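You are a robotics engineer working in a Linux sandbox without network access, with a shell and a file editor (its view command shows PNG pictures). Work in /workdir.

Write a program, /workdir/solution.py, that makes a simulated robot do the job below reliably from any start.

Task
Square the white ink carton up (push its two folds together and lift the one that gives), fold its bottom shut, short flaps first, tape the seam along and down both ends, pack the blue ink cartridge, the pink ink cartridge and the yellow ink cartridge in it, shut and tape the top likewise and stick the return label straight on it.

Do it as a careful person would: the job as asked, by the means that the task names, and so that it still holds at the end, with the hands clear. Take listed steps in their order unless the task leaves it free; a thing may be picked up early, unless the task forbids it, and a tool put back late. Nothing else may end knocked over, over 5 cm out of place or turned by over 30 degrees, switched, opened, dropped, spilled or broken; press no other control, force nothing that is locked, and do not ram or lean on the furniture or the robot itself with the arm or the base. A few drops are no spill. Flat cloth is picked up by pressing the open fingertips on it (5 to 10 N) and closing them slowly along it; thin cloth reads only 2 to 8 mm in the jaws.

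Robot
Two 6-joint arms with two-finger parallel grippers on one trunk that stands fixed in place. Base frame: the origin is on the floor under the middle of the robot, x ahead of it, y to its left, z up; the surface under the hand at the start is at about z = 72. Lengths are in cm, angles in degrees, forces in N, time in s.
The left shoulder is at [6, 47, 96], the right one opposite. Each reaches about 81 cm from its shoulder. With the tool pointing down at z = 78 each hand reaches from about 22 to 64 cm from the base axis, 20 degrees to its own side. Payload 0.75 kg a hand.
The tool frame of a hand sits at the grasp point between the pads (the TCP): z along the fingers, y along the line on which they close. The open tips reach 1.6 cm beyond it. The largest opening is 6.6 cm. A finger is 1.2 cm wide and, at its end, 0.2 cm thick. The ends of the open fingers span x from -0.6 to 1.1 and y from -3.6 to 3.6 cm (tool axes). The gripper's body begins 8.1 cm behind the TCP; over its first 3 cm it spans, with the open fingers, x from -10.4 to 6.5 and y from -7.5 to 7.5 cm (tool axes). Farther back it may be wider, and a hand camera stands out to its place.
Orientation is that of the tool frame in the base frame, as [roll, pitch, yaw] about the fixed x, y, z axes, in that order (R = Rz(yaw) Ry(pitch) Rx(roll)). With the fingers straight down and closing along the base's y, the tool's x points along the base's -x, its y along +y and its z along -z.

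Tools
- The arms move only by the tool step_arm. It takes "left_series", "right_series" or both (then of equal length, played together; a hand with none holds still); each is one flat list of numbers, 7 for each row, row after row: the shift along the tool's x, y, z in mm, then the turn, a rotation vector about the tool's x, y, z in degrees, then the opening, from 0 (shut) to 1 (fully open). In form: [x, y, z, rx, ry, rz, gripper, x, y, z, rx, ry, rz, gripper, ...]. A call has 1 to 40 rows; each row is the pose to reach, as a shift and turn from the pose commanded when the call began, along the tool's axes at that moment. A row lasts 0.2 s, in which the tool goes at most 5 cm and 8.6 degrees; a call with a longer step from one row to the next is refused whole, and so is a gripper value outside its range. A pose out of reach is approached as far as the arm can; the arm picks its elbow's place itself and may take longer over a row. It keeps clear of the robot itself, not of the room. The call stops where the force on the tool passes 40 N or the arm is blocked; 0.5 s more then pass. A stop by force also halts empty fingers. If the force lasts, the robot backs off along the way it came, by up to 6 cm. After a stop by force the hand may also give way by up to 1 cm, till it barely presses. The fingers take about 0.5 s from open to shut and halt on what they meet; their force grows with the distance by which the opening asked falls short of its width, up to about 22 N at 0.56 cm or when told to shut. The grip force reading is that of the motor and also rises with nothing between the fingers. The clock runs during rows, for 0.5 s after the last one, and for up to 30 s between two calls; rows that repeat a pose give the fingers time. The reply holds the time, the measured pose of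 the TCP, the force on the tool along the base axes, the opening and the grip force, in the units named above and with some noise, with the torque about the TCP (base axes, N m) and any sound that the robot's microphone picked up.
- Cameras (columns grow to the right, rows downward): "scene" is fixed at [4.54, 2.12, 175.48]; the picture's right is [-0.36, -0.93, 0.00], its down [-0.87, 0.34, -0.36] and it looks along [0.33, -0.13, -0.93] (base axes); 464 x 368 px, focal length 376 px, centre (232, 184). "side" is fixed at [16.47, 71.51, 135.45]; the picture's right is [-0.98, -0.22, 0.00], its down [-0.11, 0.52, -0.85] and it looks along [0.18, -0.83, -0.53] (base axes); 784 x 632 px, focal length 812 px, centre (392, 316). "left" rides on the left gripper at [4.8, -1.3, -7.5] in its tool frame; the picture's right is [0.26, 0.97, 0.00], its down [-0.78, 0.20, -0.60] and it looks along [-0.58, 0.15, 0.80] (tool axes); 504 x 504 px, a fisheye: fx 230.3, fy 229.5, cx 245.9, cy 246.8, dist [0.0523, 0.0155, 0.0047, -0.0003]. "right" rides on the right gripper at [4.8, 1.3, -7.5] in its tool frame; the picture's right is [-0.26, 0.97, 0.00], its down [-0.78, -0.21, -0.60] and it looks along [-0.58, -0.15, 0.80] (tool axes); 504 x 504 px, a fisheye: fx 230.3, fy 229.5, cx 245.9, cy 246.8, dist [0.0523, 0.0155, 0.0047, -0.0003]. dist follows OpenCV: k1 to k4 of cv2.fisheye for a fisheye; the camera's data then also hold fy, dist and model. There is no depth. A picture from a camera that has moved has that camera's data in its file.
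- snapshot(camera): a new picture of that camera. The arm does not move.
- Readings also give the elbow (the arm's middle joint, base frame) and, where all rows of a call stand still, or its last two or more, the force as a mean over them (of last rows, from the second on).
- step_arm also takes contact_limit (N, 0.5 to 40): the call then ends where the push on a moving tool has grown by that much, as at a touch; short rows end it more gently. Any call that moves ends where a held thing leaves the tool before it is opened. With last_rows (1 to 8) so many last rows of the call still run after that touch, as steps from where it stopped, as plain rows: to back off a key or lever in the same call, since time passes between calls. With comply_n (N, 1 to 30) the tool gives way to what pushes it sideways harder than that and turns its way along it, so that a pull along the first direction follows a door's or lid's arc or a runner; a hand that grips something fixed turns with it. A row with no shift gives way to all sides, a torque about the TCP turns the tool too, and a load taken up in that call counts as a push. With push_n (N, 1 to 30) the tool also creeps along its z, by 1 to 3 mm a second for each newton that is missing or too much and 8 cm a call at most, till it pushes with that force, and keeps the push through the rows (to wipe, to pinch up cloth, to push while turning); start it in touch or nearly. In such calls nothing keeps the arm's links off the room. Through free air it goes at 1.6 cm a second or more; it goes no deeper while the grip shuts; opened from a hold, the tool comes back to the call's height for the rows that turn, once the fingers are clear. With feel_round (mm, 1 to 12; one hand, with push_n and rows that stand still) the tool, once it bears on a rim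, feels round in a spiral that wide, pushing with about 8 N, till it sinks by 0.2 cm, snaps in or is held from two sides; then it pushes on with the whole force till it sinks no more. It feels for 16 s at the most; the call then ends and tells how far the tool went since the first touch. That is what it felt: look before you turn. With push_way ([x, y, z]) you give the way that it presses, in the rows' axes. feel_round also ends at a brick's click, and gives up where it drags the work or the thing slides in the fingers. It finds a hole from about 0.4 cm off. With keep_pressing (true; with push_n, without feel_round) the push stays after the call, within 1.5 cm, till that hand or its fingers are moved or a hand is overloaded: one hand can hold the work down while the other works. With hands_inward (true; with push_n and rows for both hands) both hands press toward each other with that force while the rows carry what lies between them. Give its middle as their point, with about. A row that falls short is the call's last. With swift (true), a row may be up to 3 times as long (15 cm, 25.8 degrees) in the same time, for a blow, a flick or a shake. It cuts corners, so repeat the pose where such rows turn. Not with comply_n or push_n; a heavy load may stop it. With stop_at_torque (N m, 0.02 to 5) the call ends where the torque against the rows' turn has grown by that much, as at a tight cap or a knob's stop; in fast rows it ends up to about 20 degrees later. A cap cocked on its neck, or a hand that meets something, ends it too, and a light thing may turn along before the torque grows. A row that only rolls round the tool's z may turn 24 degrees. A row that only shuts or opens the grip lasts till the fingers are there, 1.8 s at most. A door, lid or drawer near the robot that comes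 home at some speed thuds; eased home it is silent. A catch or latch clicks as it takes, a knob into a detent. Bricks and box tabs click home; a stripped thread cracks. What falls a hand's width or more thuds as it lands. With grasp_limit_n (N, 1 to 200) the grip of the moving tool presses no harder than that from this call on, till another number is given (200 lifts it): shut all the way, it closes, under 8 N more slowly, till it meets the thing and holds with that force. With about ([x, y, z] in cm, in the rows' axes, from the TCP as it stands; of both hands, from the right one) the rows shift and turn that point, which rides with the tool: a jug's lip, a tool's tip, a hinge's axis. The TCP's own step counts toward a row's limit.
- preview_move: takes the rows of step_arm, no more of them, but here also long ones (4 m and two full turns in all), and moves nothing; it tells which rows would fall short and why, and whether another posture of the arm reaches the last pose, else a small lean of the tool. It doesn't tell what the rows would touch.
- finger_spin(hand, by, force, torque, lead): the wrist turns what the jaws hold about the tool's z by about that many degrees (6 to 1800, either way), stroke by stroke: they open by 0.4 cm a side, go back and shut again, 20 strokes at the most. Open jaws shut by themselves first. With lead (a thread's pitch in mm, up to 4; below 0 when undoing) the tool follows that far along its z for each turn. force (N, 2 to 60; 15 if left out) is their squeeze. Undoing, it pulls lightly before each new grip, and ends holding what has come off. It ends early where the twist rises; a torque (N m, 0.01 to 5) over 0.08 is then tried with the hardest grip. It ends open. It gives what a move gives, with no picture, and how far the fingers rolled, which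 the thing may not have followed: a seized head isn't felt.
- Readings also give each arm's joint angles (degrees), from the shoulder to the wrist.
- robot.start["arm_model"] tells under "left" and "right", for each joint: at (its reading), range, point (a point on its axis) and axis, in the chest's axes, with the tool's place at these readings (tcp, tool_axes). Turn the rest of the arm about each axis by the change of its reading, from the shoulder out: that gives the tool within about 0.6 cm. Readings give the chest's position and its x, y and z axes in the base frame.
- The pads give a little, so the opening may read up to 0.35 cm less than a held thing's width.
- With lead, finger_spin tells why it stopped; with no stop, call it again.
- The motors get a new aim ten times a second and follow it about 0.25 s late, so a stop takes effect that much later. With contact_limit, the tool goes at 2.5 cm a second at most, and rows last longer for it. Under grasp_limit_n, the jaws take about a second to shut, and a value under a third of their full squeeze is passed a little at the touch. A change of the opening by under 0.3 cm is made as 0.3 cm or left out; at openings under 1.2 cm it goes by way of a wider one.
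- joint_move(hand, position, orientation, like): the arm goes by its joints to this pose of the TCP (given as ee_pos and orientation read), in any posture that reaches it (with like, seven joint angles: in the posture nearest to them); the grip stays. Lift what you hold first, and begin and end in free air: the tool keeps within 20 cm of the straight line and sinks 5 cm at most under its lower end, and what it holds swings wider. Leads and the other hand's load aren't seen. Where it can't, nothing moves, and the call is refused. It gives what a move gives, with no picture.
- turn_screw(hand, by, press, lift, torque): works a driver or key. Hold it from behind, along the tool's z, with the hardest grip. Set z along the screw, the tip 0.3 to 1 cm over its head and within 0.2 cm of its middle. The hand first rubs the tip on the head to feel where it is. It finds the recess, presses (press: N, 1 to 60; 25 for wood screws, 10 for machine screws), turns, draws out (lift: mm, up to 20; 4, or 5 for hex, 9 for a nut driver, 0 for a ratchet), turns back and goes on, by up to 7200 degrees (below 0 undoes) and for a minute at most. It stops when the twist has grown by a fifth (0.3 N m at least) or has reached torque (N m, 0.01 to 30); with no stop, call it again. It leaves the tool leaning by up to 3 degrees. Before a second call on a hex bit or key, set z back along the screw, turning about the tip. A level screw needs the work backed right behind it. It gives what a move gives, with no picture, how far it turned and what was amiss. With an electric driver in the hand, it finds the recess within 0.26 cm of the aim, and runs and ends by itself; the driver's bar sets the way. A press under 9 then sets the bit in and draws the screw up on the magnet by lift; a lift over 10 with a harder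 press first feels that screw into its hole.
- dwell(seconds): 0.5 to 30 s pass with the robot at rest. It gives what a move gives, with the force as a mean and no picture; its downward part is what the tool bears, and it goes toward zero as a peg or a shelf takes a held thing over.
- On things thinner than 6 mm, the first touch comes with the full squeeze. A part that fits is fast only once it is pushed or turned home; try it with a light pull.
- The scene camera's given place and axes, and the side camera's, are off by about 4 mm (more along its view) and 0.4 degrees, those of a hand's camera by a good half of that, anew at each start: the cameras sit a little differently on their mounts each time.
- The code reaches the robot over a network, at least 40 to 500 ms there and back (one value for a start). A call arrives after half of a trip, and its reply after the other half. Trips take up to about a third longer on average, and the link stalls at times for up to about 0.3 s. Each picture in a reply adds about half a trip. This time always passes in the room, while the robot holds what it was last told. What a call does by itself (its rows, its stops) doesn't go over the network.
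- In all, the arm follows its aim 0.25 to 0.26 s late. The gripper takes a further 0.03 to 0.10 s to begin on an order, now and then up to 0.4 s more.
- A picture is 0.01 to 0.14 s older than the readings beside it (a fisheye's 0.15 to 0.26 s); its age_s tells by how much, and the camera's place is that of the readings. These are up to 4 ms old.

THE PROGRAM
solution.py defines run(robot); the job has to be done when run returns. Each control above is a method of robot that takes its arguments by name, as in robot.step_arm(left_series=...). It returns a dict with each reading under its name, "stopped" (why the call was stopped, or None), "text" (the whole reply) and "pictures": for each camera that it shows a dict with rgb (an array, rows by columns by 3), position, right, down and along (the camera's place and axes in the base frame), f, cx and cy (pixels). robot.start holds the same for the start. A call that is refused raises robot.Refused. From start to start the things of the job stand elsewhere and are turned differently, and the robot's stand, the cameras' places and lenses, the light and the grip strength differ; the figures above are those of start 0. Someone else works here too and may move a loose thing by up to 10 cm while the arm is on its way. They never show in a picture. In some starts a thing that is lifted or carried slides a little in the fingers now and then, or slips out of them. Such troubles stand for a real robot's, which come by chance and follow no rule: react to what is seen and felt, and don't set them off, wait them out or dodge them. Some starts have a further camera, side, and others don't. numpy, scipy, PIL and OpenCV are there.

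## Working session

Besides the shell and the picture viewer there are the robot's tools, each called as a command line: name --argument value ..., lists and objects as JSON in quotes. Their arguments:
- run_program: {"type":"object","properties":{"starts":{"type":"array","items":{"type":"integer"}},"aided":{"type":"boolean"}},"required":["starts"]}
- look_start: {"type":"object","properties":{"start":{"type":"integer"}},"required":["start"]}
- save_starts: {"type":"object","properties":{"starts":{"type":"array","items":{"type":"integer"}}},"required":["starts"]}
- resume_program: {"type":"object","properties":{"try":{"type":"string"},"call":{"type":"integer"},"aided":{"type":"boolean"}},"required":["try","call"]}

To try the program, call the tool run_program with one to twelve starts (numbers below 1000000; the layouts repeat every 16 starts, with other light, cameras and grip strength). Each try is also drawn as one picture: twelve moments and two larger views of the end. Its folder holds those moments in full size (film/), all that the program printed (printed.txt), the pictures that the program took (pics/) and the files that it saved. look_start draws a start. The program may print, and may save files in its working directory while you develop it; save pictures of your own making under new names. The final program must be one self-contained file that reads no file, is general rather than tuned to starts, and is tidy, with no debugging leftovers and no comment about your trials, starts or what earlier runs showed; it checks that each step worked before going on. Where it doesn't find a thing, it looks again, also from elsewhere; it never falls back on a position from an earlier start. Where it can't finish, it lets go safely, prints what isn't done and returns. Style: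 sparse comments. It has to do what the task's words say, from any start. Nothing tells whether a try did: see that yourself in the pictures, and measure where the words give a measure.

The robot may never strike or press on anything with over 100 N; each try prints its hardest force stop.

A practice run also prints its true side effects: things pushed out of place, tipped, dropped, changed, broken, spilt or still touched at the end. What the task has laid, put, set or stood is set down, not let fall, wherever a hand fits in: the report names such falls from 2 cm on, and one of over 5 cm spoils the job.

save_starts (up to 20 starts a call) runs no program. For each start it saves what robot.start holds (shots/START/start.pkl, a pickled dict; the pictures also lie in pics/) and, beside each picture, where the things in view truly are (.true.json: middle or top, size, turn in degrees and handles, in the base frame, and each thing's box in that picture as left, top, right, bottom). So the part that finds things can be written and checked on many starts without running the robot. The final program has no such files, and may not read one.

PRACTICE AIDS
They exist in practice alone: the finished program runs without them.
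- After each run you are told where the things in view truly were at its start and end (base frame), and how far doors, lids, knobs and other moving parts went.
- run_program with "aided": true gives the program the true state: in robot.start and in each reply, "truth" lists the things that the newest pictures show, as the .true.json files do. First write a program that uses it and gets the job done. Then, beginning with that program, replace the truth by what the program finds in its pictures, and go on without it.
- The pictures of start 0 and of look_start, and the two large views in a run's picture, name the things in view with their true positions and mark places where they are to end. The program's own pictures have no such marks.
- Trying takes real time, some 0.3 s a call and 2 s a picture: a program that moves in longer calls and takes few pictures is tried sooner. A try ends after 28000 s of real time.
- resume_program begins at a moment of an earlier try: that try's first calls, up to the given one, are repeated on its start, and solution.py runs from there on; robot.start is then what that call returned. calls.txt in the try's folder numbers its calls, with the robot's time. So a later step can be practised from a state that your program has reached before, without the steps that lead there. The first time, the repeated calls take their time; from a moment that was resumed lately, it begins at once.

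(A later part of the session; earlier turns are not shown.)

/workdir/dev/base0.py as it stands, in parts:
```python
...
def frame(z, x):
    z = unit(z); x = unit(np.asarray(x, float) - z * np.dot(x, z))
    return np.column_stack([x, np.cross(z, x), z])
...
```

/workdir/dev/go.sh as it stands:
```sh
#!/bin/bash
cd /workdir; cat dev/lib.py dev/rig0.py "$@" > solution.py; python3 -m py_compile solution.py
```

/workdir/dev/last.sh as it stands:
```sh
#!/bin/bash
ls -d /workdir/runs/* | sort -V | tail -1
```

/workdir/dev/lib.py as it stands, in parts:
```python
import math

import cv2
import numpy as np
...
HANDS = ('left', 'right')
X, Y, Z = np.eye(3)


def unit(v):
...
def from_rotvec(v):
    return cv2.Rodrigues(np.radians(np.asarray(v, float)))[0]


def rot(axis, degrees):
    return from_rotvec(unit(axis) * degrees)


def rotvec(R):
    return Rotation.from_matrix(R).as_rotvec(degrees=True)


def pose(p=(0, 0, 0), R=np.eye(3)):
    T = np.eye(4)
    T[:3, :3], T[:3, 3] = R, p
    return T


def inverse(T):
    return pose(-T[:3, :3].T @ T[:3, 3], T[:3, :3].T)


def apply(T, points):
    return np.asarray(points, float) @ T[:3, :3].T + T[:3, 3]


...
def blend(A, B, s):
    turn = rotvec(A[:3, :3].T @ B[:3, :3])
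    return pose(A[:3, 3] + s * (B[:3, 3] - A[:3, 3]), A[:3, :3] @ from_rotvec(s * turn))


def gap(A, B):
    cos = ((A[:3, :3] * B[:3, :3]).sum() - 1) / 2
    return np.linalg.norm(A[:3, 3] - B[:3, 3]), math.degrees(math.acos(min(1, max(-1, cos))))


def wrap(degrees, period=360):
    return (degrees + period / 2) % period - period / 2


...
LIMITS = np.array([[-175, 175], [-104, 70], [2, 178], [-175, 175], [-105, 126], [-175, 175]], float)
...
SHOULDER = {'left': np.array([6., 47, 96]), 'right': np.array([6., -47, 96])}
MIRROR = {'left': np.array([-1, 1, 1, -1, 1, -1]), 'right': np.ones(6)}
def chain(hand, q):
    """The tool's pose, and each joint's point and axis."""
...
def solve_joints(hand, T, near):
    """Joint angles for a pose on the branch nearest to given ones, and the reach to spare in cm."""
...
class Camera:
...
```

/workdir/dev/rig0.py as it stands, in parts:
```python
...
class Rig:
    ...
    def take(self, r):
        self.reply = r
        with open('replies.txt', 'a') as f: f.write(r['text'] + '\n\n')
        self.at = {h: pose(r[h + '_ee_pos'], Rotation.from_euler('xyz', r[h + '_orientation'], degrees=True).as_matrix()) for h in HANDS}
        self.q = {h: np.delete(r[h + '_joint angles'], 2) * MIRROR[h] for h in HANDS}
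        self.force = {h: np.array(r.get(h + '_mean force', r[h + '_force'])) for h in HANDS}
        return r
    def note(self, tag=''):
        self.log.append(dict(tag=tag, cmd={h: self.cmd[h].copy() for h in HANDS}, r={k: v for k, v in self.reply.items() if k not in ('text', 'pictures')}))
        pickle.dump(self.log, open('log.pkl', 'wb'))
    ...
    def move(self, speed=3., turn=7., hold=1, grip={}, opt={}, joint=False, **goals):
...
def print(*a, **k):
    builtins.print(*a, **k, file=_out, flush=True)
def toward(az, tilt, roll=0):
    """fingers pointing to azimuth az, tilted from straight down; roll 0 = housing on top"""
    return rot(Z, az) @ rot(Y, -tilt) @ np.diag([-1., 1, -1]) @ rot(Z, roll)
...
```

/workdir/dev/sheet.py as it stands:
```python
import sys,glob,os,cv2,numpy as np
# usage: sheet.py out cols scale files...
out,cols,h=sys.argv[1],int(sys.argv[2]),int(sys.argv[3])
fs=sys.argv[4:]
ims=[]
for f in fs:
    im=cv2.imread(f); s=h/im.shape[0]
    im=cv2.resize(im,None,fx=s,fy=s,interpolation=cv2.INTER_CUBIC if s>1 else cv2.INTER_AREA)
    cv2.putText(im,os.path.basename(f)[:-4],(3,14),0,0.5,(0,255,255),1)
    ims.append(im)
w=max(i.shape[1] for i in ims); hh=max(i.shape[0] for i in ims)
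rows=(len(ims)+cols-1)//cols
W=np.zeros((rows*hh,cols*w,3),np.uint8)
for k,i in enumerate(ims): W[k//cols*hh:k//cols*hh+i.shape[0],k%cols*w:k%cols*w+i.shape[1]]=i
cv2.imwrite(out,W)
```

run_program --starts '[3]' --aided true

```text
start 3: the program ran to its end; ended at 52 s after 25 calls; force stops 3, the hardest at 44 N; side effects: none; picture: runs/012_start3/film.png
truly, at the start (base frame, cm): white ink carton middle [47.5, 3.5, 72.2], turned -103.0 degrees; blue ink cartridge middle [29.3, -34.0, 74.6], turned 3.0 degrees; white ink carton inside top [43.1, 4.5, 79.8], turned -103.0 degrees; pink ink cartridge middle [36.0, -34.0, 74.6], turned -2.0 degrees; yellow ink cartridge middle [45.2, -32.6, 74.6], turned -74.0 degrees; return label middle [50.3, 25.5, 79.5], turned -90.0 degrees; white ink carton left bottom flap middle [40.0, 8.8, 72.8], turned to 0.0 degrees (shut 90.0, open 0.0); white ink carton front bottom flap middle [38.8, 5.4, 72.2], turned to 0.0 degrees (shut 90.0, open 0.0); white ink carton left wall middle [48.3, 6.9, 72.8], turned to 2.0 degrees (shut 90.0, open 0.0); white ink carton left top flap middle [56.5, 5.1, 72.8], turned to 0.0 degrees (shut 90.0, open 0.0); white ink carton front top flap middle [56.2, 1.5, 72.2], turned to 0.0 degrees (shut 90.0, open 0.0); white ink carton back bottom flap middle [35.6, -9.2, 73.1], turned to 0.0 degrees (shut 90.0, open 0.0); label feeder middle [52.9, 25.5, 75.7], turned -90.0 degrees; white ink carton back wall middle [44.2, -11.1, 73.1], turned to 178.0 degrees (shut 90.0, open 0.0); white ink carton right bottom flap middle [35.2, -12.7, 72.4], turned to -0.0 degrees (shut 90.0, open 0.0); blue tape gun middle [46.2, -47.3, 74.9], turned -2.0 degrees
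truly, at the end (base frame, cm): white ink carton middle [47.5, 3.4, 72.2], turned -103.0 degrees; blue ink cartridge middle [29.8, -31.2, 74.6], turned 2.0 degrees; white ink carton inside top [43.2, 4.4, 79.9], turned -103.0 degrees; pink ink cartridge middle [36.0, -34.0, 74.6], turned -2.0 degrees; yellow ink cartridge middle [45.2, -32.6, 74.6], turned -74.0 degrees; return label middle [50.3, 25.5, 79.5], turned -90.0 degrees; white ink carton front bottom flap middle [38.9, 5.4, 72.2], turned to -0.0 degrees (shut 90.0, open 0.0); white ink carton left bottom flap middle [40.0, 8.7, 72.8], turned to 0.4 degrees (shut 90.0, open 0.0); white ink carton left wall middle [48.3, 6.9, 72.8], turned to 2.0 degrees (shut 90.0, open 0.0); white ink carton right bottom flap middle [35.2, -12.7, 72.4], turned to -0.0 degrees (shut 90.0, open 0.0); white ink carton back bottom flap middle [35.6, -9.2, 73.1], turned to 0.0 degrees (shut 90.0, open 0.0); white ink carton back wall middle [44.3, -11.2, 73.1], turned to 178.0 degrees (shut 90.0, open 0.0); white ink carton left top flap middle [56.6, 5.0, 72.8], turned to 0.0 degrees (shut 90.0, open 0.0); white ink carton front top flap middle [56.2, 1.5, 72.2], turned to 0.0 degrees (shut 90.0, open 0.0); white ink carton back top flap middle [52.9, -13.1, 73.1], turned to 0.0 degrees (shut 90.0, open 0.0); label feeder middle [52.9, 25.5, 75.7], turned -90.0 degrees
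truly, parts that move: white ink carton left bottom flap turns from 90 (shut) to 0 (open) degrees: 0 at the start, 0 to 0.4 on the way, 0.4 at the end; white ink carton front bottom flap turns from 90 (shut) to 0 (open) degrees: 0 at the start, 0 to 0 on the way, -0 at the end; white ink carton left wall turns from 90 (shut) to 0 (open) degrees: 2 at the start, 2 to 2 on the way, 2 at the end; white ink carton left top flap turns from 90 (shut) to 0 (open) degrees: 0 at the start, 0 to 0 on the way, 0 at the end; white ink carton front top flap turns from 90 (shut) to 0 (open) degrees: 0 at the start, 0 to 0 on the way, 0 at the end; white ink carton back bottom flap turns from 90 (shut) to 0 (open) degrees: 0 at the start, 0 to 0 on the way, 0 at the end; white ink carton back wall turns from 90 (shut) to 0 (open) degrees: 178 at the start, 178 to 178 on the way, 178 at the end; white ink carton right bottom flap turns from 90 (shut) to 0 (open) degrees: -0 at the start, -0 to -0 on the way, -0 at the end
```

```bash
cd $(/workdir/dev/last.sh); pwd; cat out.txt; python3 /workdir/dev/sheet.py /workdir/v/a.png 3 400 in_left.png pin_left.png under_right.png a3_left.png a3_right.png a3_side.png
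```

```text
/workdir/runs/012_start3
  !! ['stopped in row 11 (right hand): the force on the tool passed its limit at 41 N (the readings are from after the stop); the commanded pose is now the measured one']
a0 l tip [33.9  6.8 72.4] d [0. 0. 0.] F [-2.  3.  3.] | r tip [ 34.  -21.1  75.1] d [0. 0. 0.] F [-9. -8. 38.] |  C=[47.5, 3.5, 72.2]/-103.0/0 BW=178 in=[43.1, 4.5, 79.8]/-103.0 LW=2
up l tip [33.8  6.8 72.4] d [ 0.  -0.1  0. ] F [-0.  0. -1.] | r tip [ 33.9 -21.1  75.1] d [ 0.1 -0.   0. ] F [ 1.  0. -2.] |  C=[47.5, 3.5, 72.2]/-103.0/0 BW=178 in=[43.1, 4.5, 79.8]/-103.0 LW=2
up l tip [33.8  6.9 72.4] d [ 0.1 -0.3  0.7] F [ 1. -3. -5.] | r tip [ 33.9 -21.1  75.1] d [0.1 0.  0. ] F [ 1.  1. -2.] |  C=[47.5, 3.5, 72.2]/-103.0/0 BW=178 in=[43.1, 4.5, 79.8]/-103.0 LW=2
up l tip [33.8  6.8 73. ] d [ 0.1 -0.2  0.7] F [ 1. -3. -4.] | r tip [ 33.9 -21.1  75.1] d [0.1 0.  0. ] F [ 1.  0. -2.] |  C=[47.5, 3.5, 72.2]/-103.0/0 BW=178 in=[43.1, 4.5, 79.8]/-103.0 LW=2
in l tip [36.4  6.  74.3] d [ 0.1  0.  -0.6] F [-3.  4.  2.] | r tip [ 33.8 -21.1  75.1] d [0.2 0.  0. ] F [ 1.  0. -2.] |  C=[47.5, 3.5, 72.2]/-103.0/0 BW=178 in=[43.1, 4.5, 79.8]/-103.0 LW=2
  !! ['stopped in row 7 (right hand): the force on the tool passed its limit at 44 N (the readings are from after the stop); the commanded pose is now the measured one']
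pin l tip [36.5  6.  73.1] d [0. 0. 0.] F [-0.  2.  2.] | r tip [ 34.1 -21.   75.3] d [0. 0. 0.] F [-0. -1.  5.] |  C=[47.5, 3.5, 72.2]/-103.0/0 BW=178 in=[43.2, 4.4, 79.9]/-103.0 LW=2
  !! ['stopped in row 8 (right hand): the force on the tool passed its limit at 40 N (the readings are from after the stop); the commanded pose is now the measured one']
under l tip [36.5  6.  73.1] d [ 0.  0. -0.] F [0. 0. 0.] | r tip [ 34.6 -19.4  75.4] d [0. 0. 0.] F [1. 1. 6.] |  C=[47.5, 3.4, 72.2]/-103.0/0 BW=178 in=[43.2, 4.4, 79.9]/-103.0 LW=2
a5 l tip [36.5  6.  73.1] d [ 0.  0. -0.] F [ 0.  0. -0.] | r tip [ 34.5 -18.8  75.1] d [-0.9  0.1 -1.9] F [ -7. -11.  32.] |  C=[47.5, 3.4, 72.2]/-103.0/0 BW=178 in=[43.2, 4.4, 79.9]/-103.0 LW=2
a10 l tip [36.5  6.  73.1] d [-0.  0. -0.] F [-0.  0. -0.] | r tip [ 33.9 -18.7  74.9] d [-0.2  0.1 -0.5] F [ 3. -0.  6.] |  C=[47.5, 3.4, 72.2]/-103.0/0 BW=178 in=[43.2, 4.4, 79.9]/-103.0 LW=2
a15 l tip [36.5  6.  73.1] d [-0.  0. -0.] F [-0.  0. -0.] | r tip [ 33.4 -18.7  75.1] d [0.3 0.3 0.5] F [ 2.  1. -5.] |  C=[47.5, 3.4, 72.2]/-103.0/0 BW=178 in=[43.2, 4.4, 79.9]/-103.0 LW=2
a25 l tip [36.5  6.  73.1] d [-0.  0. -0.] F [ 0. -0. -0.] | r tip [ 33.4 -18.1  77. ] d [0.6 0.6 0.8] F [-0. -2. -3.] |  C=[47.5, 3.4, 72.2]/-103.0/0 BW=178 in=[43.2, 4.4, 79.9]/-103.0 LW=2
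a35 l tip [36.5  6.  73.1] d [-0.  0. -0.] F [ 0.  0. -0.] | r tip [ 33.6 -16.9  79. ] d [0.6 0.6 0.9] F [-1. -2. -3.] |  C=[47.5, 3.4, 72.2]/-103.0/0 BW=178 in=[43.2, 4.4, 79.9]/-103.0 LW=2
a45 l tip [36.5  6.  73.1] d [-0.   0.  -0.1] F [ 0.  0. -0.] | r tip [ 34.  -15.3  80.7] d [0.6 0.5 1.1] F [-0. -1. -3.] |  C=[47.5, 3.4, 72.2]/-103.0/0 BW=178 in=[43.2, 4.4, 79.9]/-103.0 LW=2
a3 l tip [36.5  6.  73.1] d [-0.   0.  -0.1] F [ 0.  0. -0.] | r tip [ 34.  -15.3  80.7] d [0.6 0.5 1.1] F [-0. -1. -3.] |  C=[47.5, 3.4, 72.2]/-103.0/0 BW=178 in=[43.2, 4.4, 79.9]/-103.0 LW=2
free l tip [36.5  6.  73.1] d [-0.   0.  -0.1] F [-0. -0. -0.] | r tip [ 33.1 -21.   81.7] d [-0.   0.1  0.3] F [ 4.  3. -3.] |  C=[47.5, 3.4, 72.2]/-103.0/0 BW=178 in=[43.2, 4.4, 79.9]/-103.0 LW=2
free5 l tip [36.5  6.  73.1] d [-0.  -0.  -0.1] F [ 0.  0. -0.] | r tip [ 33.  -21.1  81.7] d [0.1 0.2 0.3] F [ 3.  3. -3.] |  C=[47.5, 3.4, 72.2]/-103.0/0 BW=178 in=[43.2, 4.4, 79.9]/-103.0 LW=2
```

View /workdir/v/a.png

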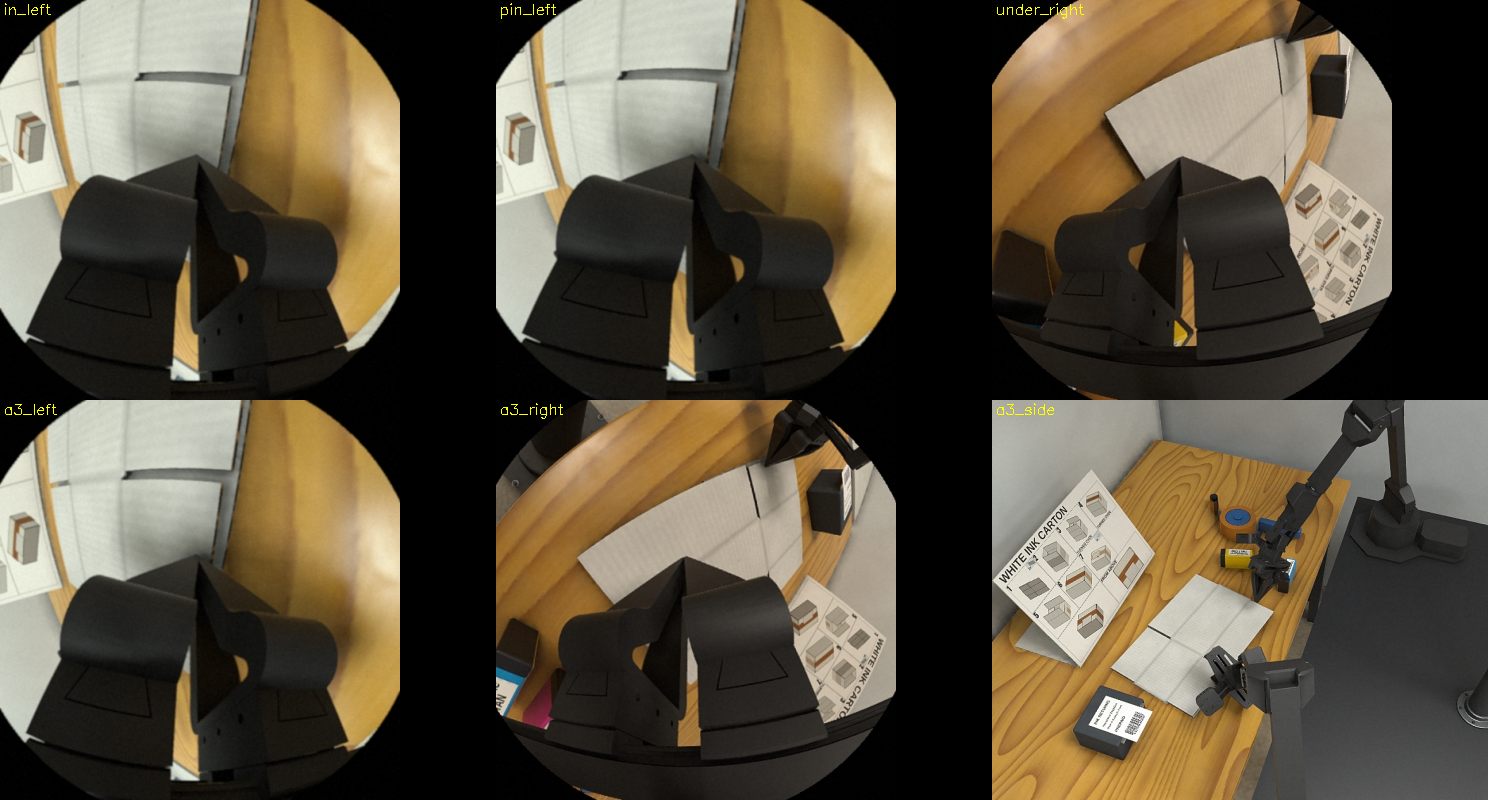

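```bash
cd /workdir; cat > dev/e9.py <<'E'
def run(robot):
    rig = Rig(robot)
    rng = np.random.default_rng(1)
    for k in range(14):
        base = {}
        for h, s in (('left', 1), ('right', -1)):
            p = np.array([rng.uniform(30, 48), s * rng.uniform(12, 32), rng.uniform(88, 100)])
            az = math.degrees(math.atan2(*(p - SHOULDER[h])[1::-1]))
            base[h] = pose(p, toward(az + rng.uniform(-50, 50), rng.uniform(0, 45), rng.uniform(-60, 60)))
        rig.move(joint=True, hold=1, **base)
        if k % 4 == 0:
            rig.take(robot.dwell(seconds=2)); rig.note('dwell')
            rig.take(robot.dwell(seconds=6)); rig.note('dwell')
        for j in range(7):
            a = rng.choice([.4, .8, 1.5, 3])
            rig.move(speed=rng.choice([.4, 1, 2]), hold=int(rng.choice([0, 1, 3])), **{h: pose(base[h][:3, 3] + rng.normal(size=3) * a, base[h][:3, :3] @ from_rotvec(rng.normal(size=3) * a * 1.5)) for h in HANDS})
E
dev/go.sh dev/e9.py
```

```text
(no output)
```

run_program --starts '[21,42]'

```text
start 21: the program ran to its end; ended at 309 s after 120 calls; force stops 0; side effects: none; picture: runs/013_start21/film.png
truly, at the start (base frame, cm): white ink carton middle [37.8, 0.0, 72.2], turned -90.0 degrees; blue ink cartridge middle [24.3, -34.0, 74.6], turned 3.0 degrees; white ink carton inside top [33.3, 0.0, 79.8], turned -90.0 degrees; pink ink cartridge middle [31.0, -34.0, 74.6], turned -2.0 degrees; yellow ink cartridge middle [37.7, -34.0, 74.6], turned 2.0 degrees; return label middle [45.3, 25.5, 79.5], turned -90.0 degrees; blue tape gun middle [41.2, -47.3, 74.9], turned -2.0 degrees; white ink carton left wall middle [37.8, 3.5, 72.8], turned to 2.0 degrees (shut 90.0, open 0.0); white ink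 carton left bottom flap middle [29.3, 3.5, 72.8], turned to 0.0 degrees (shut 90.0, open 0.0); white ink carton front bottom flap middle [28.9, 0.0, 72.2], turned to 0.0 degrees (shut 90.0, open 0.0); white ink carton right wall middle [37.8, -18.5, 72.4], turned to 2.0 degrees (shut 90.0, open 0.0); white ink carton left top flap middle [46.3, 3.5, 72.8], turned to 0.0 degrees (shut 90.0, open 0.0); white ink carton right bottom flap middle [29.3, -18.5, 72.4], turned to -0.0 degrees (shut 90.0, open 0.0); white ink carton front top flap middle [46.7, 0.0, 72.2], turned to 0.0 degrees (shut 90.0, open 0.0); white ink carton back wall middle [37.8, -15.0, 73.1], turned to 178.0 degrees (shut 90.0, open 0.0); white ink carton back bottom flap middle [28.9, -15.0, 73.1], turned to 0.0 degrees (shut 90.0, open 0.0)
truly, at the end (base frame, cm): white ink carton middle [37.8, 0.0, 72.2], turned -90.0 degrees; blue ink cartridge middle [24.3, -34.0, 74.6], turned 3.0 degrees; white ink carton inside top [33.3, 0.0, 79.8], turned -90.0 degrees; pink ink cartridge middle [31.0, -34.0, 74.6], turned -2.0 degrees; yellow ink cartridge middle [37.7, -34.0, 74.6], turned 2.0 degrees; return label middle [45.3, 25.5, 79.5], turned -90.0 degrees; white ink carton back wall middle [37.8, -15.0, 73.1], turned to 178.0 degrees (shut 90.0, open 0.0); white ink carton back top flap middle [46.7, -15.0, 73.1], turned to 0.0 degrees (shut 90.0, open 0.0); label feeder middle [47.9, 25.5, 75.7], turned -90.0 degrees; white ink carton left bottom flap middle [29.3, 3.5, 72.8], turned to 0.0 degrees (shut 90.0, open 0.0); white ink carton back bottom flap middle [28.9, -15.0, 73.1], turned to 0.0 degrees (shut 90.0, open 0.0); white ink carton left wall middle [37.8, 3.5, 72.8], turned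 to 2.0 degrees (shut 90.0, open 0.0); white ink carton front bottom flap middle [28.9, 0.0, 72.2], turned to 0.0 degrees (shut 90.0, open 0.0); white ink carton left top flap middle [46.3, 3.5, 72.8], turned to 0.0 degrees (shut 90.0, open 0.0); white ink carton front top flap middle [46.7, 0.0, 72.2], turned to 0.0 degrees (shut 90.0, open 0.0); blue tape gun middle [41.2, -47.3, 74.9], turned -2.0 degrees
truly, parts that move: white ink carton left wall turns from 90 (shut) to 0 (open) degrees: 2 at the start, 2 to 2 on the way, 2 at the end; white ink carton left bottom flap turns from 90 (shut) to 0 (open) degrees: 0 at the start, 0 to 0 on the way, 0 at the end; white ink carton front bottom flap turns from 90 (shut) to 0 (open) degrees: 0 at the start, 0 to 0 on the way, 0 at the end; white ink carton right wall turns from 90 (shut) to 0 (open) degrees: 2 at the start, 2 to 2 on the way, 2 at the end; white ink carton left top flap turns from 90 (shut) to 0 (open) degrees: 0 at the start, 0 to 0 on the way, 0 at the end; white ink carton right bottom flap turns from 90 (shut) to 0 (open) degrees: -0 at the start, -0 to -0 on the way, -0 at the end; white ink carton front top flap turns from 90 (shut) to 0 (open) degrees: 0 at the start, 0 to 0 on the way, 0 at the end; white ink carton back wall turns from 90 (shut) to 0 (open) degrees: 178 at the start, 178 to 178 on the way, 178 at the end

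start 42: the program ran to its end; ended at 294 s after 120 calls; force stops 0; side effects: none; picture: runs/013_start42/film.png
truly, at the start (base frame, cm): blue ink cartridge middle [33.6, -36.6, 74.6], turned 2.0 degrees; white ink carton inside top [35.8, 8.3, 79.8], turned -84.0 degrees; pink ink cartridge middle [57.6, -37.4, 74.6], turned -176.0 degrees; yellow ink cartridge middle [42.9, -32.7, 74.6], turned -174.0 degrees; return label middle [57.2, 30.0, 79.5], turned -119.0 degrees; white ink carton left wall middle [39.8, 12.3, 72.8], turned to 2.0 degrees (shut 90.0, open 0.0); white ink carton left top flap middle [48.3, 13.2, 72.8], turned to 0.0 degrees (shut 90.0, open 0.0); white ink carton left bottom flap middle [31.4, 11.3, 72.8], turned to 0.0 degrees (shut 90.0, open 0.0); white ink carton front top flap middle [49.0, 9.8, 72.2], turned to 0.0 degrees (shut 90.0, open 0.0); white ink carton front bottom flap middle [31.4, 7.8, 72.2], turned to 0.0 degrees (shut 90.0, open 0.0); white ink carton back wall middle [41.9, -6.1, 73.1], turned to 178.0 degrees (shut 90.0, open 0.0); white ink carton back top flap middle [50.7, -5.1, 73.1], turned to 0.0 degrees (shut 90.0, open 0.0); white ink carton back bottom flap middle [33.0, -7.1, 73.1], turned to 0.0 degrees (shut 90.0, open 0.0); white ink carton right wall middle [42.3, -9.6, 72.4], turned to 2.0 degrees (shut 90.0, open 0.0); white ink carton right bottom flap middle [33.8, -10.6, 72.4], turned to -0.0 degrees (shut 90.0, open 0.0); label feeder middle [59.5, 28.7, 75.7], turned -119.0 degrees
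truly, at the end (base frame, cm): blue ink cartridge middle [33.6, -36.6, 74.6], turned 2.0 degrees; white ink carton inside top [35.8, 8.3, 79.8], turned -84.0 degrees; pink ink cartridge middle [57.6, -37.4, 74.6], turned -176.0 degrees; yellow ink cartridge middle [42.9, -32.7, 74.6], turned -174.0 degrees; return label middle [57.2, 30.0, 79.5], turned -119.0 degrees; white ink carton left bottom flap middle [31.4, 11.3, 72.8], turned to 0.0 degrees (shut 90.0, open 0.0); white ink carton left wall middle [39.8, 12.3, 72.8], turned to 2.0 degrees (shut 90.0, open 0.0); white ink carton front bottom flap middle [31.4, 7.8, 72.2], turned to 0.0 degrees (shut 90.0, open 0.0); white ink carton right wall middle [42.3, -9.6, 72.4], turned to 2.0 degrees (shut 90.0, open 0.0); white ink carton back wall middle [41.9, -6.1, 73.1], turned to 178.0 degrees (shut 90.0, open 0.0); white ink carton right bottom flap middle [33.8, -10.6, 72.4], turned to -0.0 degrees (shut 90.0, open 0.0); white ink carton left top flap middle [48.3, 13.2, 72.8], turned to 0.0 degrees (shut 90.0, open 0.0); white ink carton back bottom flap middle [33.0, -7.1, 73.1], turned to 0.0 degrees (shut 90.0, open 0.0); white ink carton back top flap middle [50.7, -5.1, 73.1], turned to 0.0 degrees (shut 90.0, open 0.0); white ink carton front top flap middle [49.0, 9.8, 72.2], turned to 0.0 degrees (shut 90.0, open 0.0); label feeder middle [59.5, 28.7, 75.7], turned -119.0 degrees
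truly, parts that move: white ink carton left wall turns from 90 (shut) to 0 (open) degrees: 2 at the start, 2 to 2 on the way, 2 at the end; white ink carton left top flap turns from 90 (shut) to 0 (open) degrees: 0 at the start, 0 to 0 on the way, 0 at the end; white ink carton left bottom flap turns from 90 (shut) to 0 (open) degrees: 0 at the start, 0 to 0 on the way, 0 at the end; white ink carton front top flap turns from 90 (shut) to 0 (open) degrees: 0 at the start, 0 to 0 on the way, 0 at the end; white ink carton front bottom flap turns from 90 (shut) to 0 (open) degrees: 0 at the start, 0 to 0 on the way, 0 at the end; white ink carton back wall turns from 90 (shut) to 0 (open) degrees: 178 at the start, 178 to 178 on the way, 178 at the end; white ink carton back top flap turns from 90 (shut) to 0 (open) degrees: 0 at the start, 0 to 0 on the way, 0 at the end; white ink carton back bottom flap turns from 90 (shut) to 0 (open) degrees: 0 at the start, 0 to 0 on the way, 0 at the end
```

```bash
cd /workdir; ls runs | tail -2; cat > dev/a5.py <<'E'
import sys,pickle,glob
sys.path.insert(0,'/workdir/dev')
from lib import *
np.set_printoptions(precision=2,suppress=True,linewidth=200)
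d=sorted(glob.glob('/workdir/runs/013*'))[0]
print(open(d+'/out.txt').read()[:600])
L=pickle.load(open(d+'/log.pkl','rb'))
h='left'; prev=None
for e in L[:30]:
    q=np.delete(e['r'][h+'_joint angles'],2)*MIRROR[h]
    qc=solve_joints(h,e['cmd'][h],q)[0]
    print(e['tag'][:1].ljust(1),'dqc',qc-prev if prev is not None else '', 'err',qc-q, np.array(e['r'][h+'_force']))
    prev=qc
E
python3 dev/a5.py
```

```text
013_start21
013_start42

  dqc  err [-0.04 -0.85  0.17  1.1  -0.11 -0.71] [ 4.9 -2.4 -0.3]
d dqc [ 0.  0.  0.  0. -0.  0.] err [-0.04 -0.65 -0.03  1.1  -0.01 -0.61] [ 4.7 -4.2 -0.6]
d dqc [ 0. -0. -0. -0.  0.  0.] err [-0.04 -0.45 -0.13  1.   -0.01 -0.61] [ 2.9 -1.8 -1.2]
  dqc [-0.89 -3.66  5.21  5.56 -1.12 -6.04] err [-0.43 -0.61  0.08  1.16  0.27 -0.95] [ 5.3 -3.2 -1.2]
  dqc [  1.09  -4.51   5.6   -2.48 -12.11   1.77] err [-0.14 -0.73  0.29  1.27 -0.14 -0.99] [ 4.6 -4.9 -0.4]
  dqc [-0.76  8.37 -9.36 -2.7  11.91  3.23] err [-0.2   0.94 -0.58  0.67  0.67 -0.36] [-4.7  3.1 -0.6]
  dqc [ -4.15   2.99 -10.58   5.84   6.66  -7.32] err [-0.35  1.03 -0.56  1.11  0.33 -0.58] [-3.9  3.5 -0.6]
  dqc [ 1.74 -8.93 12.67 -3.73 -2.52  6.07] err [-0.01 -0.8   0.41  0.67 -0.3  -0.1 ] [ 3.9 -3.9 -1.3]
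  dqc [-0.65 13.49 -6.44 -6.61 -9.65 -1.95] err [-0.16  1.09 -0.73  0.66  0.15 -0.66] [-4.1  2.8  1.1]
  dqc [ -0.45 -10.51   6.23   5.1   10.46  -1.89] err [-0.11 -0.72  0.1   0.85  0.61 -0.24] [ 4.4 -4.  -2.3]
  dqc [  3.1   27.6  -44.6  -24.47  13.06 155.39] err [-0.    0.78 -0.3   0.38  0.07 -0.35] [-6.6  4.1 -1. ]
  dqc [-1.51  5.48 -5.92  3.34  1.58 -4.07] err [-0.21  0.86 -0.62  0.42  0.25 -0.32] [-6.4  4.7 -1. ]
  dqc [-1.86 -5.58  8.41 -1.69 -8.55 -4.74] err [-0.27 -1.42  0.18  0.44 -0.21 -0.56] [ 7.1 -4.5 -1.3]
  dqc [ 6.34  5.8  -5.22 -5.74  7.89  9.15] err [-0.03  0.78 -0.44  0.29  0.09 -0.01] [-6.8  3.1  0. ]
  dqc [-3.4  -5.33  1.85  4.54  0.01  0.17] err [-0.23 -1.55  0.4   0.64 -0.01 -0.14] [ 6.6 -4.5 -1.3]
  dqc [-0.8  -6.43 12.8   1.37 -9.28  1.12] err [-0.23 -1.48  0.51  0.61 -0.49 -0.23] [ 6.8 -4.6 -0.4]
  dqc [  0.75   5.61 -10.9   -1.32   8.56  -3.85] err [-0.09  0.73 -0.39  0.59  0.07 -0.48] [-6.8  3.3 -1.4]
  dqc [  0.67   6.28 -12.05   0.06   3.47  -1.39] err [-0.02  0.61 -0.24  0.65 -0.26 -0.47] [-7.7  4.8 -1.3]
  dqc [ 12.08 -46.42  69.9  -47.27 -28.93 -26.98] err [-0.14 -0.71  0.16  0.78 -0.89 -1.25] [ 5.  -1.9 -0.5]
  dqc [-1.32  2.42 -1.13 -1.18 -0.97  0.15] err [-0.36  0.91 -0.47  0.6  -0.45 -0.71] [-4.5  2.6 -0.2]
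  dqc [ 0.52 -2.4   0.15  4.35  1.01 -4.02] err [-0.24 -0.6  -0.33  1.35 -0.15 -1.33] [ 3.5 -1.4 -3.5]
  dqc [ 0.64  1.14  0.53 -3.59 -0.34  4.32] err [-0.31  0.54  0.01  1.16 -0.48 -1.22] [ 2.2 -1.   0.7]
  dqc [ 0.67 -1.02  0.96  0.43  0.13 -1.21] err [-0.04 -0.48  0.06  1.19 -0.36 -1.33] [ 4.9 -2.8 -1.6]
  dqc [-1.28 -0.74 -0.64  1.58 -0.16 -1.29] err [-0.41 -0.42 -0.58  0.67 -0.41 -0.61] [ 1.5  0.1 -3.4]
  dqc [ 4.07  7.97 -4.09  2.24  8.1   2.19] err [-0.14  1.25 -0.97  1.2  -0.01 -0.73] [-4.5  0.2 -0.5]
  dqc [  2.36  -5.7    5.49 -10.27  -3.53   8.55] err [-0.18 -0.76  0.12  0.83 -0.74 -0.98] [ 4.5 -0.6 -1.6]
  dqc [-25.71  35.65 -49.89  52.04  13.7    0.71] err [-0.29  0.79 -0.48  0.77  0.46 -0.37] [-4.5  5.1  0.8]
  dqc [-0.89 -1.12  1.64  1.6   0.88 -4.37] err [-0.08 -0.32  0.46  0.27  0.24 -0.23] [ 2.7 -1.5 -0.9]
  dqc [ 0.01 -4.08  2.84 -9.36 -3.85 11.41] err [-0.07 -1.3   0.2   0.11 -0.31 -0.02] [ 6.9 -4.4 -0.3]
  dqc [ 3.08  5.74 -3.09  7.35  1.37 -1.72] err [ 0.1   0.84 -0.49  0.56  0.16 -0.43] [-5.   4.3  0.1]
```

```bash
cd /workdir; cat > dev/a5.py <<'E'
import sys,pickle,glob
sys.path.insert(0,'/workdir/dev')
from lib import *
np.set_printoptions(precision=2,suppress=True,linewidth=200)
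for d in sorted(glob.glob('/workdir/runs/013*')):
  L=pickle.load(open(d+'/log.pkl','rb'))
  for h in HANDS:
    Q=np.array([np.delete(e['r'][h+'_joint angles'],2)*MIRROR[h] for e in L])
    QC=np.array([solve_joints(h,e['cmd'][h],q)[0] for e,q in zip(L,Q)])
    E=QC-Q; D=np.diff(Q,axis=0,prepend=Q[:1])
    G=[];PE=[]
    for q,e in zip(Q,L):
        T,P,A=chain(h,q)
        G.append([np.cross(p-P,-Z)@np.eye(3)*A for p in (T[:3,3]-8*T[:3,2],)][0].sum(1))
        PE.append(np.r_[T[:3,3]-e['r'][h+'_ee_pos'], rotvec(T[:3,:3].T@Rotation.from_euler('xyz',e['r'][h+'_orientation'],degrees=True).as_matrix())])
    G=np.array(G)/30
    print(d[-7:],h,'fk err',np.mean(PE,0),np.std(PE,0))
    for i in range(6):
        m=np.abs(D[:,i])>.6
        s=np.sign(D[m,i]); g=G[m,i]
        A=np.c_[np.ones(m.sum()),s,g,s*abs(g)] if i in(1,2) else np.c_[np.ones(m.sum()),s,g]
        c=np.linalg.lstsq(A,E[m,i],rcond=None)[0]
        print('   j',i,c,'res %.2f'%np.std(E[m,i]-A@c),'g range',np.array([g.min(),g.max()]))
E
python3 dev/a5.py
```

```text
start21 left fk err [-0.    0.    0.01 -0.01 -0.05 -0.05] [0.02 0.02 0.03 0.04 0.05 0.05]
   j 0 [-0.19  0.09  0.  ] res 0.15 g range [0. 0.]
   j 1 [ 1.08  0.32 -0.83  0.45] res 0.13 g range [0.93 1.78]
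   j 2 [-0.06  0.19 -0.14  0.19] res 0.18 g range [0.86 1.16]
   j 3 [0.69 0.12 1.68] res 0.49 g range [-0.14  0.2 ]
   j 4 [-0.03  0.29  0.68] res 0.27 g range [-0.08  0.24]
   j 5 [-0.5   0.06  0.  ] res 0.51 g range [-0.  0.]
start21 right fk err [-0.01 -0.    0.    0.   -0.05  0.04] [0.02 0.03 0.03 0.05 0.05 0.05]
   j 0 [-0.1   0.17  0.  ] res 0.12 g range [0. 0.]
   j 1 [ 0.47  0.12 -0.72  0.61] res 0.15 g range [1.06 1.64]
   j 2 [-0.12  0.44  0.11 -0.05] res 0.17 g range [0.81 1.12]
   j 3 [ 0.51  0.15 -1.35] res 0.25 g range [-0.14  0.25]
   j 4 [-0.17  0.23  0.17] res 0.23 g range [-0.11  0.2 ]
   j 5 [-0.17  0.18  0.  ] res 0.31 g range [-0.  0.]
start42 left fk err [-0.   -0.    0.01 -0.01 -0.04 -0.05] [0.03 0.02 0.03 0.05 0.05 0.06]
   j 0 [-0.13  0.1   0.  ] res 0.17 g range [0. 0.]
   j 1 [ 1.28  0.1  -0.95  0.63] res 0.17 g range [0.93 1.78]
   j 2 [ 0.21  0.32 -0.45  0.06] res 0.19 g range [0.86 1.17]
   j 3 [0.51 0.18 2.14] res 0.61 g range [-0.14  0.2 ]
   j 4 [-0.02  0.24  0.89] res 0.27 g range [-0.07  0.24]
   j 5 [-0.4   0.11 -0.  ] res 0.63 g range [-0.  0.]
start42 right fk err [-0.   -0.    0.   -0.   -0.05  0.05] [0.02 0.02 0.03 0.05 0.05 0.05]
   j 0 [-0.06  0.16  0.  ] res 0.13 g range [0. 0.]
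   j 1 [ 0.58  0.24 -0.68  0.48] res 0.16 g range [1.06 1.64]
   j 2 [ 0.13  0.2  -0.14  0.21] res 0.17 g range [0.81 1.12]
   j 3 [ 0.35  0.19 -1.07] res 0.26 g range [-0.14  0.25]
   j 4 [-0.14  0.29  0.06] res 0.22 g range [-0.11  0.2 ]
   j 5 [-0.16  0.26  0.  ] res 0.30 g range [-0.  0.]
```

```bash
cd /workdir; cat > dev/rig.py <<'E'


def toward(azimuth, tilt, roll=0):
    """Fingers leaning from straight down toward an azimuth; at roll 0 the housing is on top."""
    return rot(Z, azimuth) @ rot(Y, -tilt) @ np.diag([-1., 1, -1]) @ rot(Z, roll)


def tip_pose(p, R, point=TIP):
    return pose(np.asarray(p, float) - R @ point, R)


def best_joints(hand, T, near):
    q = solve_joints(hand, T, near)[0]
    options = [wrap(q), wrap(q * [1, 1, 1, 1, -1, 1] + [0, 0, 0, 180, 0, 180])]
    return min(options, key=lambda q: np.abs(q - near).sum() + 30 * overrun(q, 25)[3:].sum())


def overrun(q, margin=0):
    return np.maximum(0, np.maximum(LIMITS[:, 0] + margin - q, q - LIMITS[:, 1] + margin))


class Arm:
    def __init__(self, hand):
        self.hand = hand
        self.bias = np.zeros(6)
        self.grip = 1.

    def read(self, reply):
        get = lambda key: reply[f'{self.hand}_{key}']
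        self.at = pose(get('ee_pos'), Rotation.from_euler('xyz', get('orientation'), degrees=True).as_matrix())
        self.q = np.delete(get('joint angles'), 2) * MIRROR[self.hand]
        self.opening, self.force = get('opening'), np.array(get('force'))

    def restart(self):
        self.sent, self.aim = self.at.copy(), self.q.copy()

    @property
    def goal(self):
        return chain(self.hand, self.aim)[0]

    @property
    def tip(self):
        return apply(self.at, TIP)

    @property
    def lag(self):
        return apply(self.goal, TIP) - self.tip

    def command(self, q, sense):
        """The pose to ask for, so that the joints get to q against their friction and droop."""
        T = chain(self.hand, q)[0]
        lever = np.linalg.norm((apply(T, [0, 0, -8]) - SHOULDER[self.hand])[:2]) / 30
        friction = np.array([0.15, 0.15 + 0.55 * lever, 0.39, 0.18, 0.25, 0.18])
        droop = np.array([-0.1, 0.85 - 0.8 * lever, -0.1, 0, 0, 0])
        return chain(self.hand, q + self.bias + droop + sense * friction)[0]


class Rig:
    def __init__(self, robot):
        self.robot = robot
        self.arms = {hand: Arm(hand) for hand in HANDS}
        self.left, self.right = self.arms.values()
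        self.read(robot.start)
        for arm in self.arms.values():
            arm.restart()

    def read(self, reply):
        self.reply = reply
        for arm in self.arms.values():
            arm.read(reply)
        return reply

    def plan(self, goals, speed, turn):
        """Joint rows through lists of goals: poses are reached in a line, joint angles by the joints."""
        rows = [{hand: self.arms[hand].aim for hand in goals}]
        for k in range(max(map(len, goals.values()))):
            first = rows[-1]
            ends = {hand: path[min(k, len(path) - 1)] for hand, path in goals.items()}
            starts = {hand: chain(hand, q)[0] for hand, q in first.items()}
            done, stride = 0., 1.
            while done < 1 - 1e-9:
                stride = min(stride * 1.5, 1 - done)
                for _ in range(12):
                    row, load = {}, 0
                    for hand, end in ends.items():
                        last, s = rows[-1][hand], done + stride
                        if end.ndim == 1:
                            row[hand] = first[hand] + s * (end - first[hand])
                        else:
                            row[hand] = solve_joints(hand, blend(starts[hand], end, s), last)[0]
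                        shift, angle = gap(chain(hand, last)[0], chain(hand, row[hand])[0])
                        load = max(load, shift / speed, angle / turn, np.abs(row[hand] - last).max() / 13)
                    if load <= 1:
                        break
                    stride *= max(0.3, 0.97 / load)
                done += stride
                rows.append(row)
        return rows

    def go(self, speed=2.5, turn=6., hold=2, grip=None, options=None, **goals):
        """Moves one hand or both; tells whether all of the way was gone."""
        goals = {hand: g if isinstance(g, list) else [g] for hand, g in goals.items()}
        rows = self.plan(goals, speed, turn)
        sense = {hand: np.zeros(6) for hand in goals}
        steps = []
        for last, row in zip(rows, rows[1:] + [rows[-1]] * hold):
            sense = {hand: np.clip(sense[hand] + (row[hand] - last[hand]) / 0.12, -1, 1) for hand in goals}
            steps.append((row, sense))
        steps += [steps[-1]] * max(0, hold - 1) + [(rows[-1], {hand: 0 for hand in goals})]
        for hand, opening in (grip or {}).items():
            self.arms[hand].grip = opening
        return all(self.play(steps[i:i + 40], options or {}) for i in range(0, len(steps), 40))

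    def play(self, steps, options):
        poses, series = {}, {}
        for hand in steps[0][0]:
            arm = self.arms[hand]
            poses[hand] = [arm.command(row[hand], sense[hand]) for row, sense in steps]
            moves = [inverse(arm.sent) @ T for T in poses[hand]]
            series[hand + '_series'] = [round(float(v), 4) for D in moves for v in (*D[:3, 3] * 10, *rotvec(D[:3, :3]), arm.grip)]
        reply = self.read(self.robot.step_arm(**series, **options))
        short = re.search(r'out of reach.*?row (\d+)', reply['text'])
        last = int(short[1]) - 1 if short else -1
        for hand in poses:
            arm = self.arms[hand]
            arm.sent, arm.aim = poses[hand][last], steps[last][0][hand]
            if reply['stopped']:
                arm.restart()
            elif np.abs(arm.q - arm.aim).max() > 25:
                arm.aim = solve_joints(hand, arm.goal, arm.q)[0]
        return not (reply['stopped'] or short)

    def swing(self, grip=None, **goals):
        return self.go(grip=grip, **{hand: best_joints(hand, T, self.arms[hand].aim) for hand, T in goals.items()})

    def jaws(self, wait=3, options=None, **openings):
        return self.go(hold=wait, grip=openings, options=options, **{hand: self.arms[hand].aim for hand in openings})

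    def learn(self, *hands):
        """In free air: takes what the joints still lack as their bias."""
        for hand in hands:
            arm = self.arms[hand]
            lack = arm.aim - arm.q
            arm.bias += lack
            arm.aim = arm.q.copy()

    def picture(self, camera):
        return Camera(self.read(self.robot.snapshot(camera=camera))['pictures'][camera])
E
python3 - <<'E'
s=open('/workdir/dev/lib.py').read()
s=s.replace("import math\n","import math\nimport re\n").replace("X, Y, Z = np.eye(3)\n","X, Y, Z = np.eye(3)\nTIP = np.array([0.35, 0, 1.6])\n")
open('/workdir/dev/lib.py','w').write(s)
E
cat > dev/dbg.py <<'E'


import pickle, builtins, os
np.set_printoptions(precision=2, suppress=True, linewidth=200)
_out = open('out.txt', 'w')
def print(*a, **k):
    builtins.print(*a, **k, file=_out, flush=True)
_Rig = Rig
class Rig(_Rig):
    calls = -1
    def read(self, r):
        self.calls += 1
        with open('replies.txt', 'a') as f: f.write('#%d\n' % self.calls + r['text'] + '\n\n')
        extra = [l[:170] for l in r['text'].split('\n') if l and not re.match(r'(left|right)_|chest|stops so far|time_s|(left|right) joints allow|picture', l)]
        if extra and self.calls and 'pictures' in r and not r['pictures']: print('  !!', self.calls, extra)
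        return super().read(r)
    def plan(self, goals, speed, turn):
        rows = super().plan(goals, speed, turn)
        for h in goals:
            Q = np.array([r[h] for r in rows])
            if overrun(Q).any(): print('  !! limits', h, Q.min(0), Q.max(0))
        return rows
    def snap(self, cam, tag):
        r = self.read(self.robot.snapshot(camera=cam))
        p = r['pictures'][cam]
        pickle.dump(dict(pic=p, at={h: a.at for h, a in self.arms.items()}, q={h: a.q for h, a in self.arms.items()}, truth=r.get('truth')), open(f'{tag}_{cam}.pkl', 'wb'))
        cv2.imwrite(f'{tag}_{cam}.png', p['rgb'][..., ::-1])
        return r
    def save(self, tag, **extra):
        pickle.dump(dict(calls=self.calls, arms={h: dict(a.__dict__) for h, a in self.arms.items()}, **extra), open(f'ck_{tag}.pkl', 'wb'))
        print('checkpoint', tag, 'call', self.calls)
    def load(self, path):
        d = pickle.load(open('/workdir/runs/' + path, 'rb'))
        for h, a in self.arms.items():
            for k in ('sent', 'aim', 'bias', 'grip'): setattr(a, k, d['arms'][h][k])
        self.calls = d['calls']
        return d
SHORT = {'left wall': 'LW', 'right wall': 'RW', 'back wall': 'BW', 'left bottom flap': 'lb', 'right bottom flap': 'rb', 'front bottom flap': 'fb', 'back bottom flap': 'bb', 'left top flap': 'lt', 'right top flap': 'rt', 'front top flap': 'ft', 'back top flap': 'bt'}
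def state(r):
    s = ''
    for t in sorted(r.get('truth') or [], key=lambda t: t['name']):
        n = t['name'].replace('white ink carton', '').strip()
        if n in SHORT and round(t['now']) and n not in ('back wall', 'right wall'): s += ' %s=%d' % (SHORT[n], round(t['now']))
        elif n == '': s += ' C=%s/%d/%d' % (t['centre'], t['yaw'], t['tilt'])
    return s
def rep(rig, tag, cam=None, hands=HANDS, frame=np.eye(4)):
    r = rig.reply
    for c in (cam or '').split(): r = rig.snap(c, tag)
    f = lambda v, n=1: ','.join('%.*f' % (n, x) for x in v)
    print(tag, *['%s %s lag %s F %s |' % (h[0], f(apply(inverse(frame), rig.arms[h].tip)), f(rig.arms[h].lag @ frame[:3, :3]), f(rig.arms[h].force, 0)) for h in hands], state(r))
def thing(r, name):
    for t in r['truth']:
        if t['name'] == name: return t
def flat_frame(r):
    t = thing(r, 'white ink carton inside')
    R = rot(Z, t['yaw'] + 90)
    return pose(np.array([*t['top'][:2], 72]) + R @ X * 4.5, R)
E
cat > dev/go.sh <<'E'
#!/bin/bash
cd /workdir; cat dev/lib.py dev/rig.py dev/dbg.py "$@" > solution.py; python3 -m py_compile solution.py
E
cat > dev/e8.py <<'E'
def run(robot):
    rig = Rig(robot)
    C = flat_frame(robot.start)
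    RL, RR = toward(-20, 32, -90), toward(90, 30, 90)
    PL = lambda x, z: C @ tip_pose([x, 0, z], RL)
    PR = lambda y, z: C @ tip_pose([-8.5, y, z], RR)
    R = lambda t, c=None: rep(rig, t, c, frame=C)
    rig.swing(left=PL(-14, 12), right=PR(-27.5, 12), grip={'left': 0, 'right': 0})
    rig.go(left=PL(-14, 3), right=PR(-27.5, 3), speed=1.5)
    R('hover')
    rig.learn(*HANDS)
    rig.go(left=PL(-14, -.3), right=PR(-27.5, -.3), speed=.6)
    R('a0', 'left right')
    z0 = apply(inverse(C), rig.left.tip)[2]
    z1 = apply(inverse(C), rig.right.tip)[2]
    rig.go(left=PL(-14, z0 + .7), right=PR(-27.5, z1 + .2), speed=.4)
    R('up')
    rig.go(left=PL(-11.6, z0 + .7), speed=.4)
    R('in', 'left')
    rig.go(left=PL(-11.6, z0 - .6), speed=.4)
    R('pin', 'left')
    rig.go(right=PR(-25.5, z1 + .2), speed=.4)
    R('under', 'right')
    for a in (5, 10, 15, 25, 35, 45):
        rig.go(right=PR(-11 - 14 * math.cos(math.radians(a)), z1 + 14 * math.sin(math.radians(a))), speed=.6)
        R('a%d' % a)
    R('a3', 'left right side')
    rig.go(right=PR(-27, 10), speed=1)
    R('free')
    rig.read(robot.dwell(seconds=5))
    R('free5', 'side')
E
dev/go.sh dev/e8.py
```

```text
(no output)
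```

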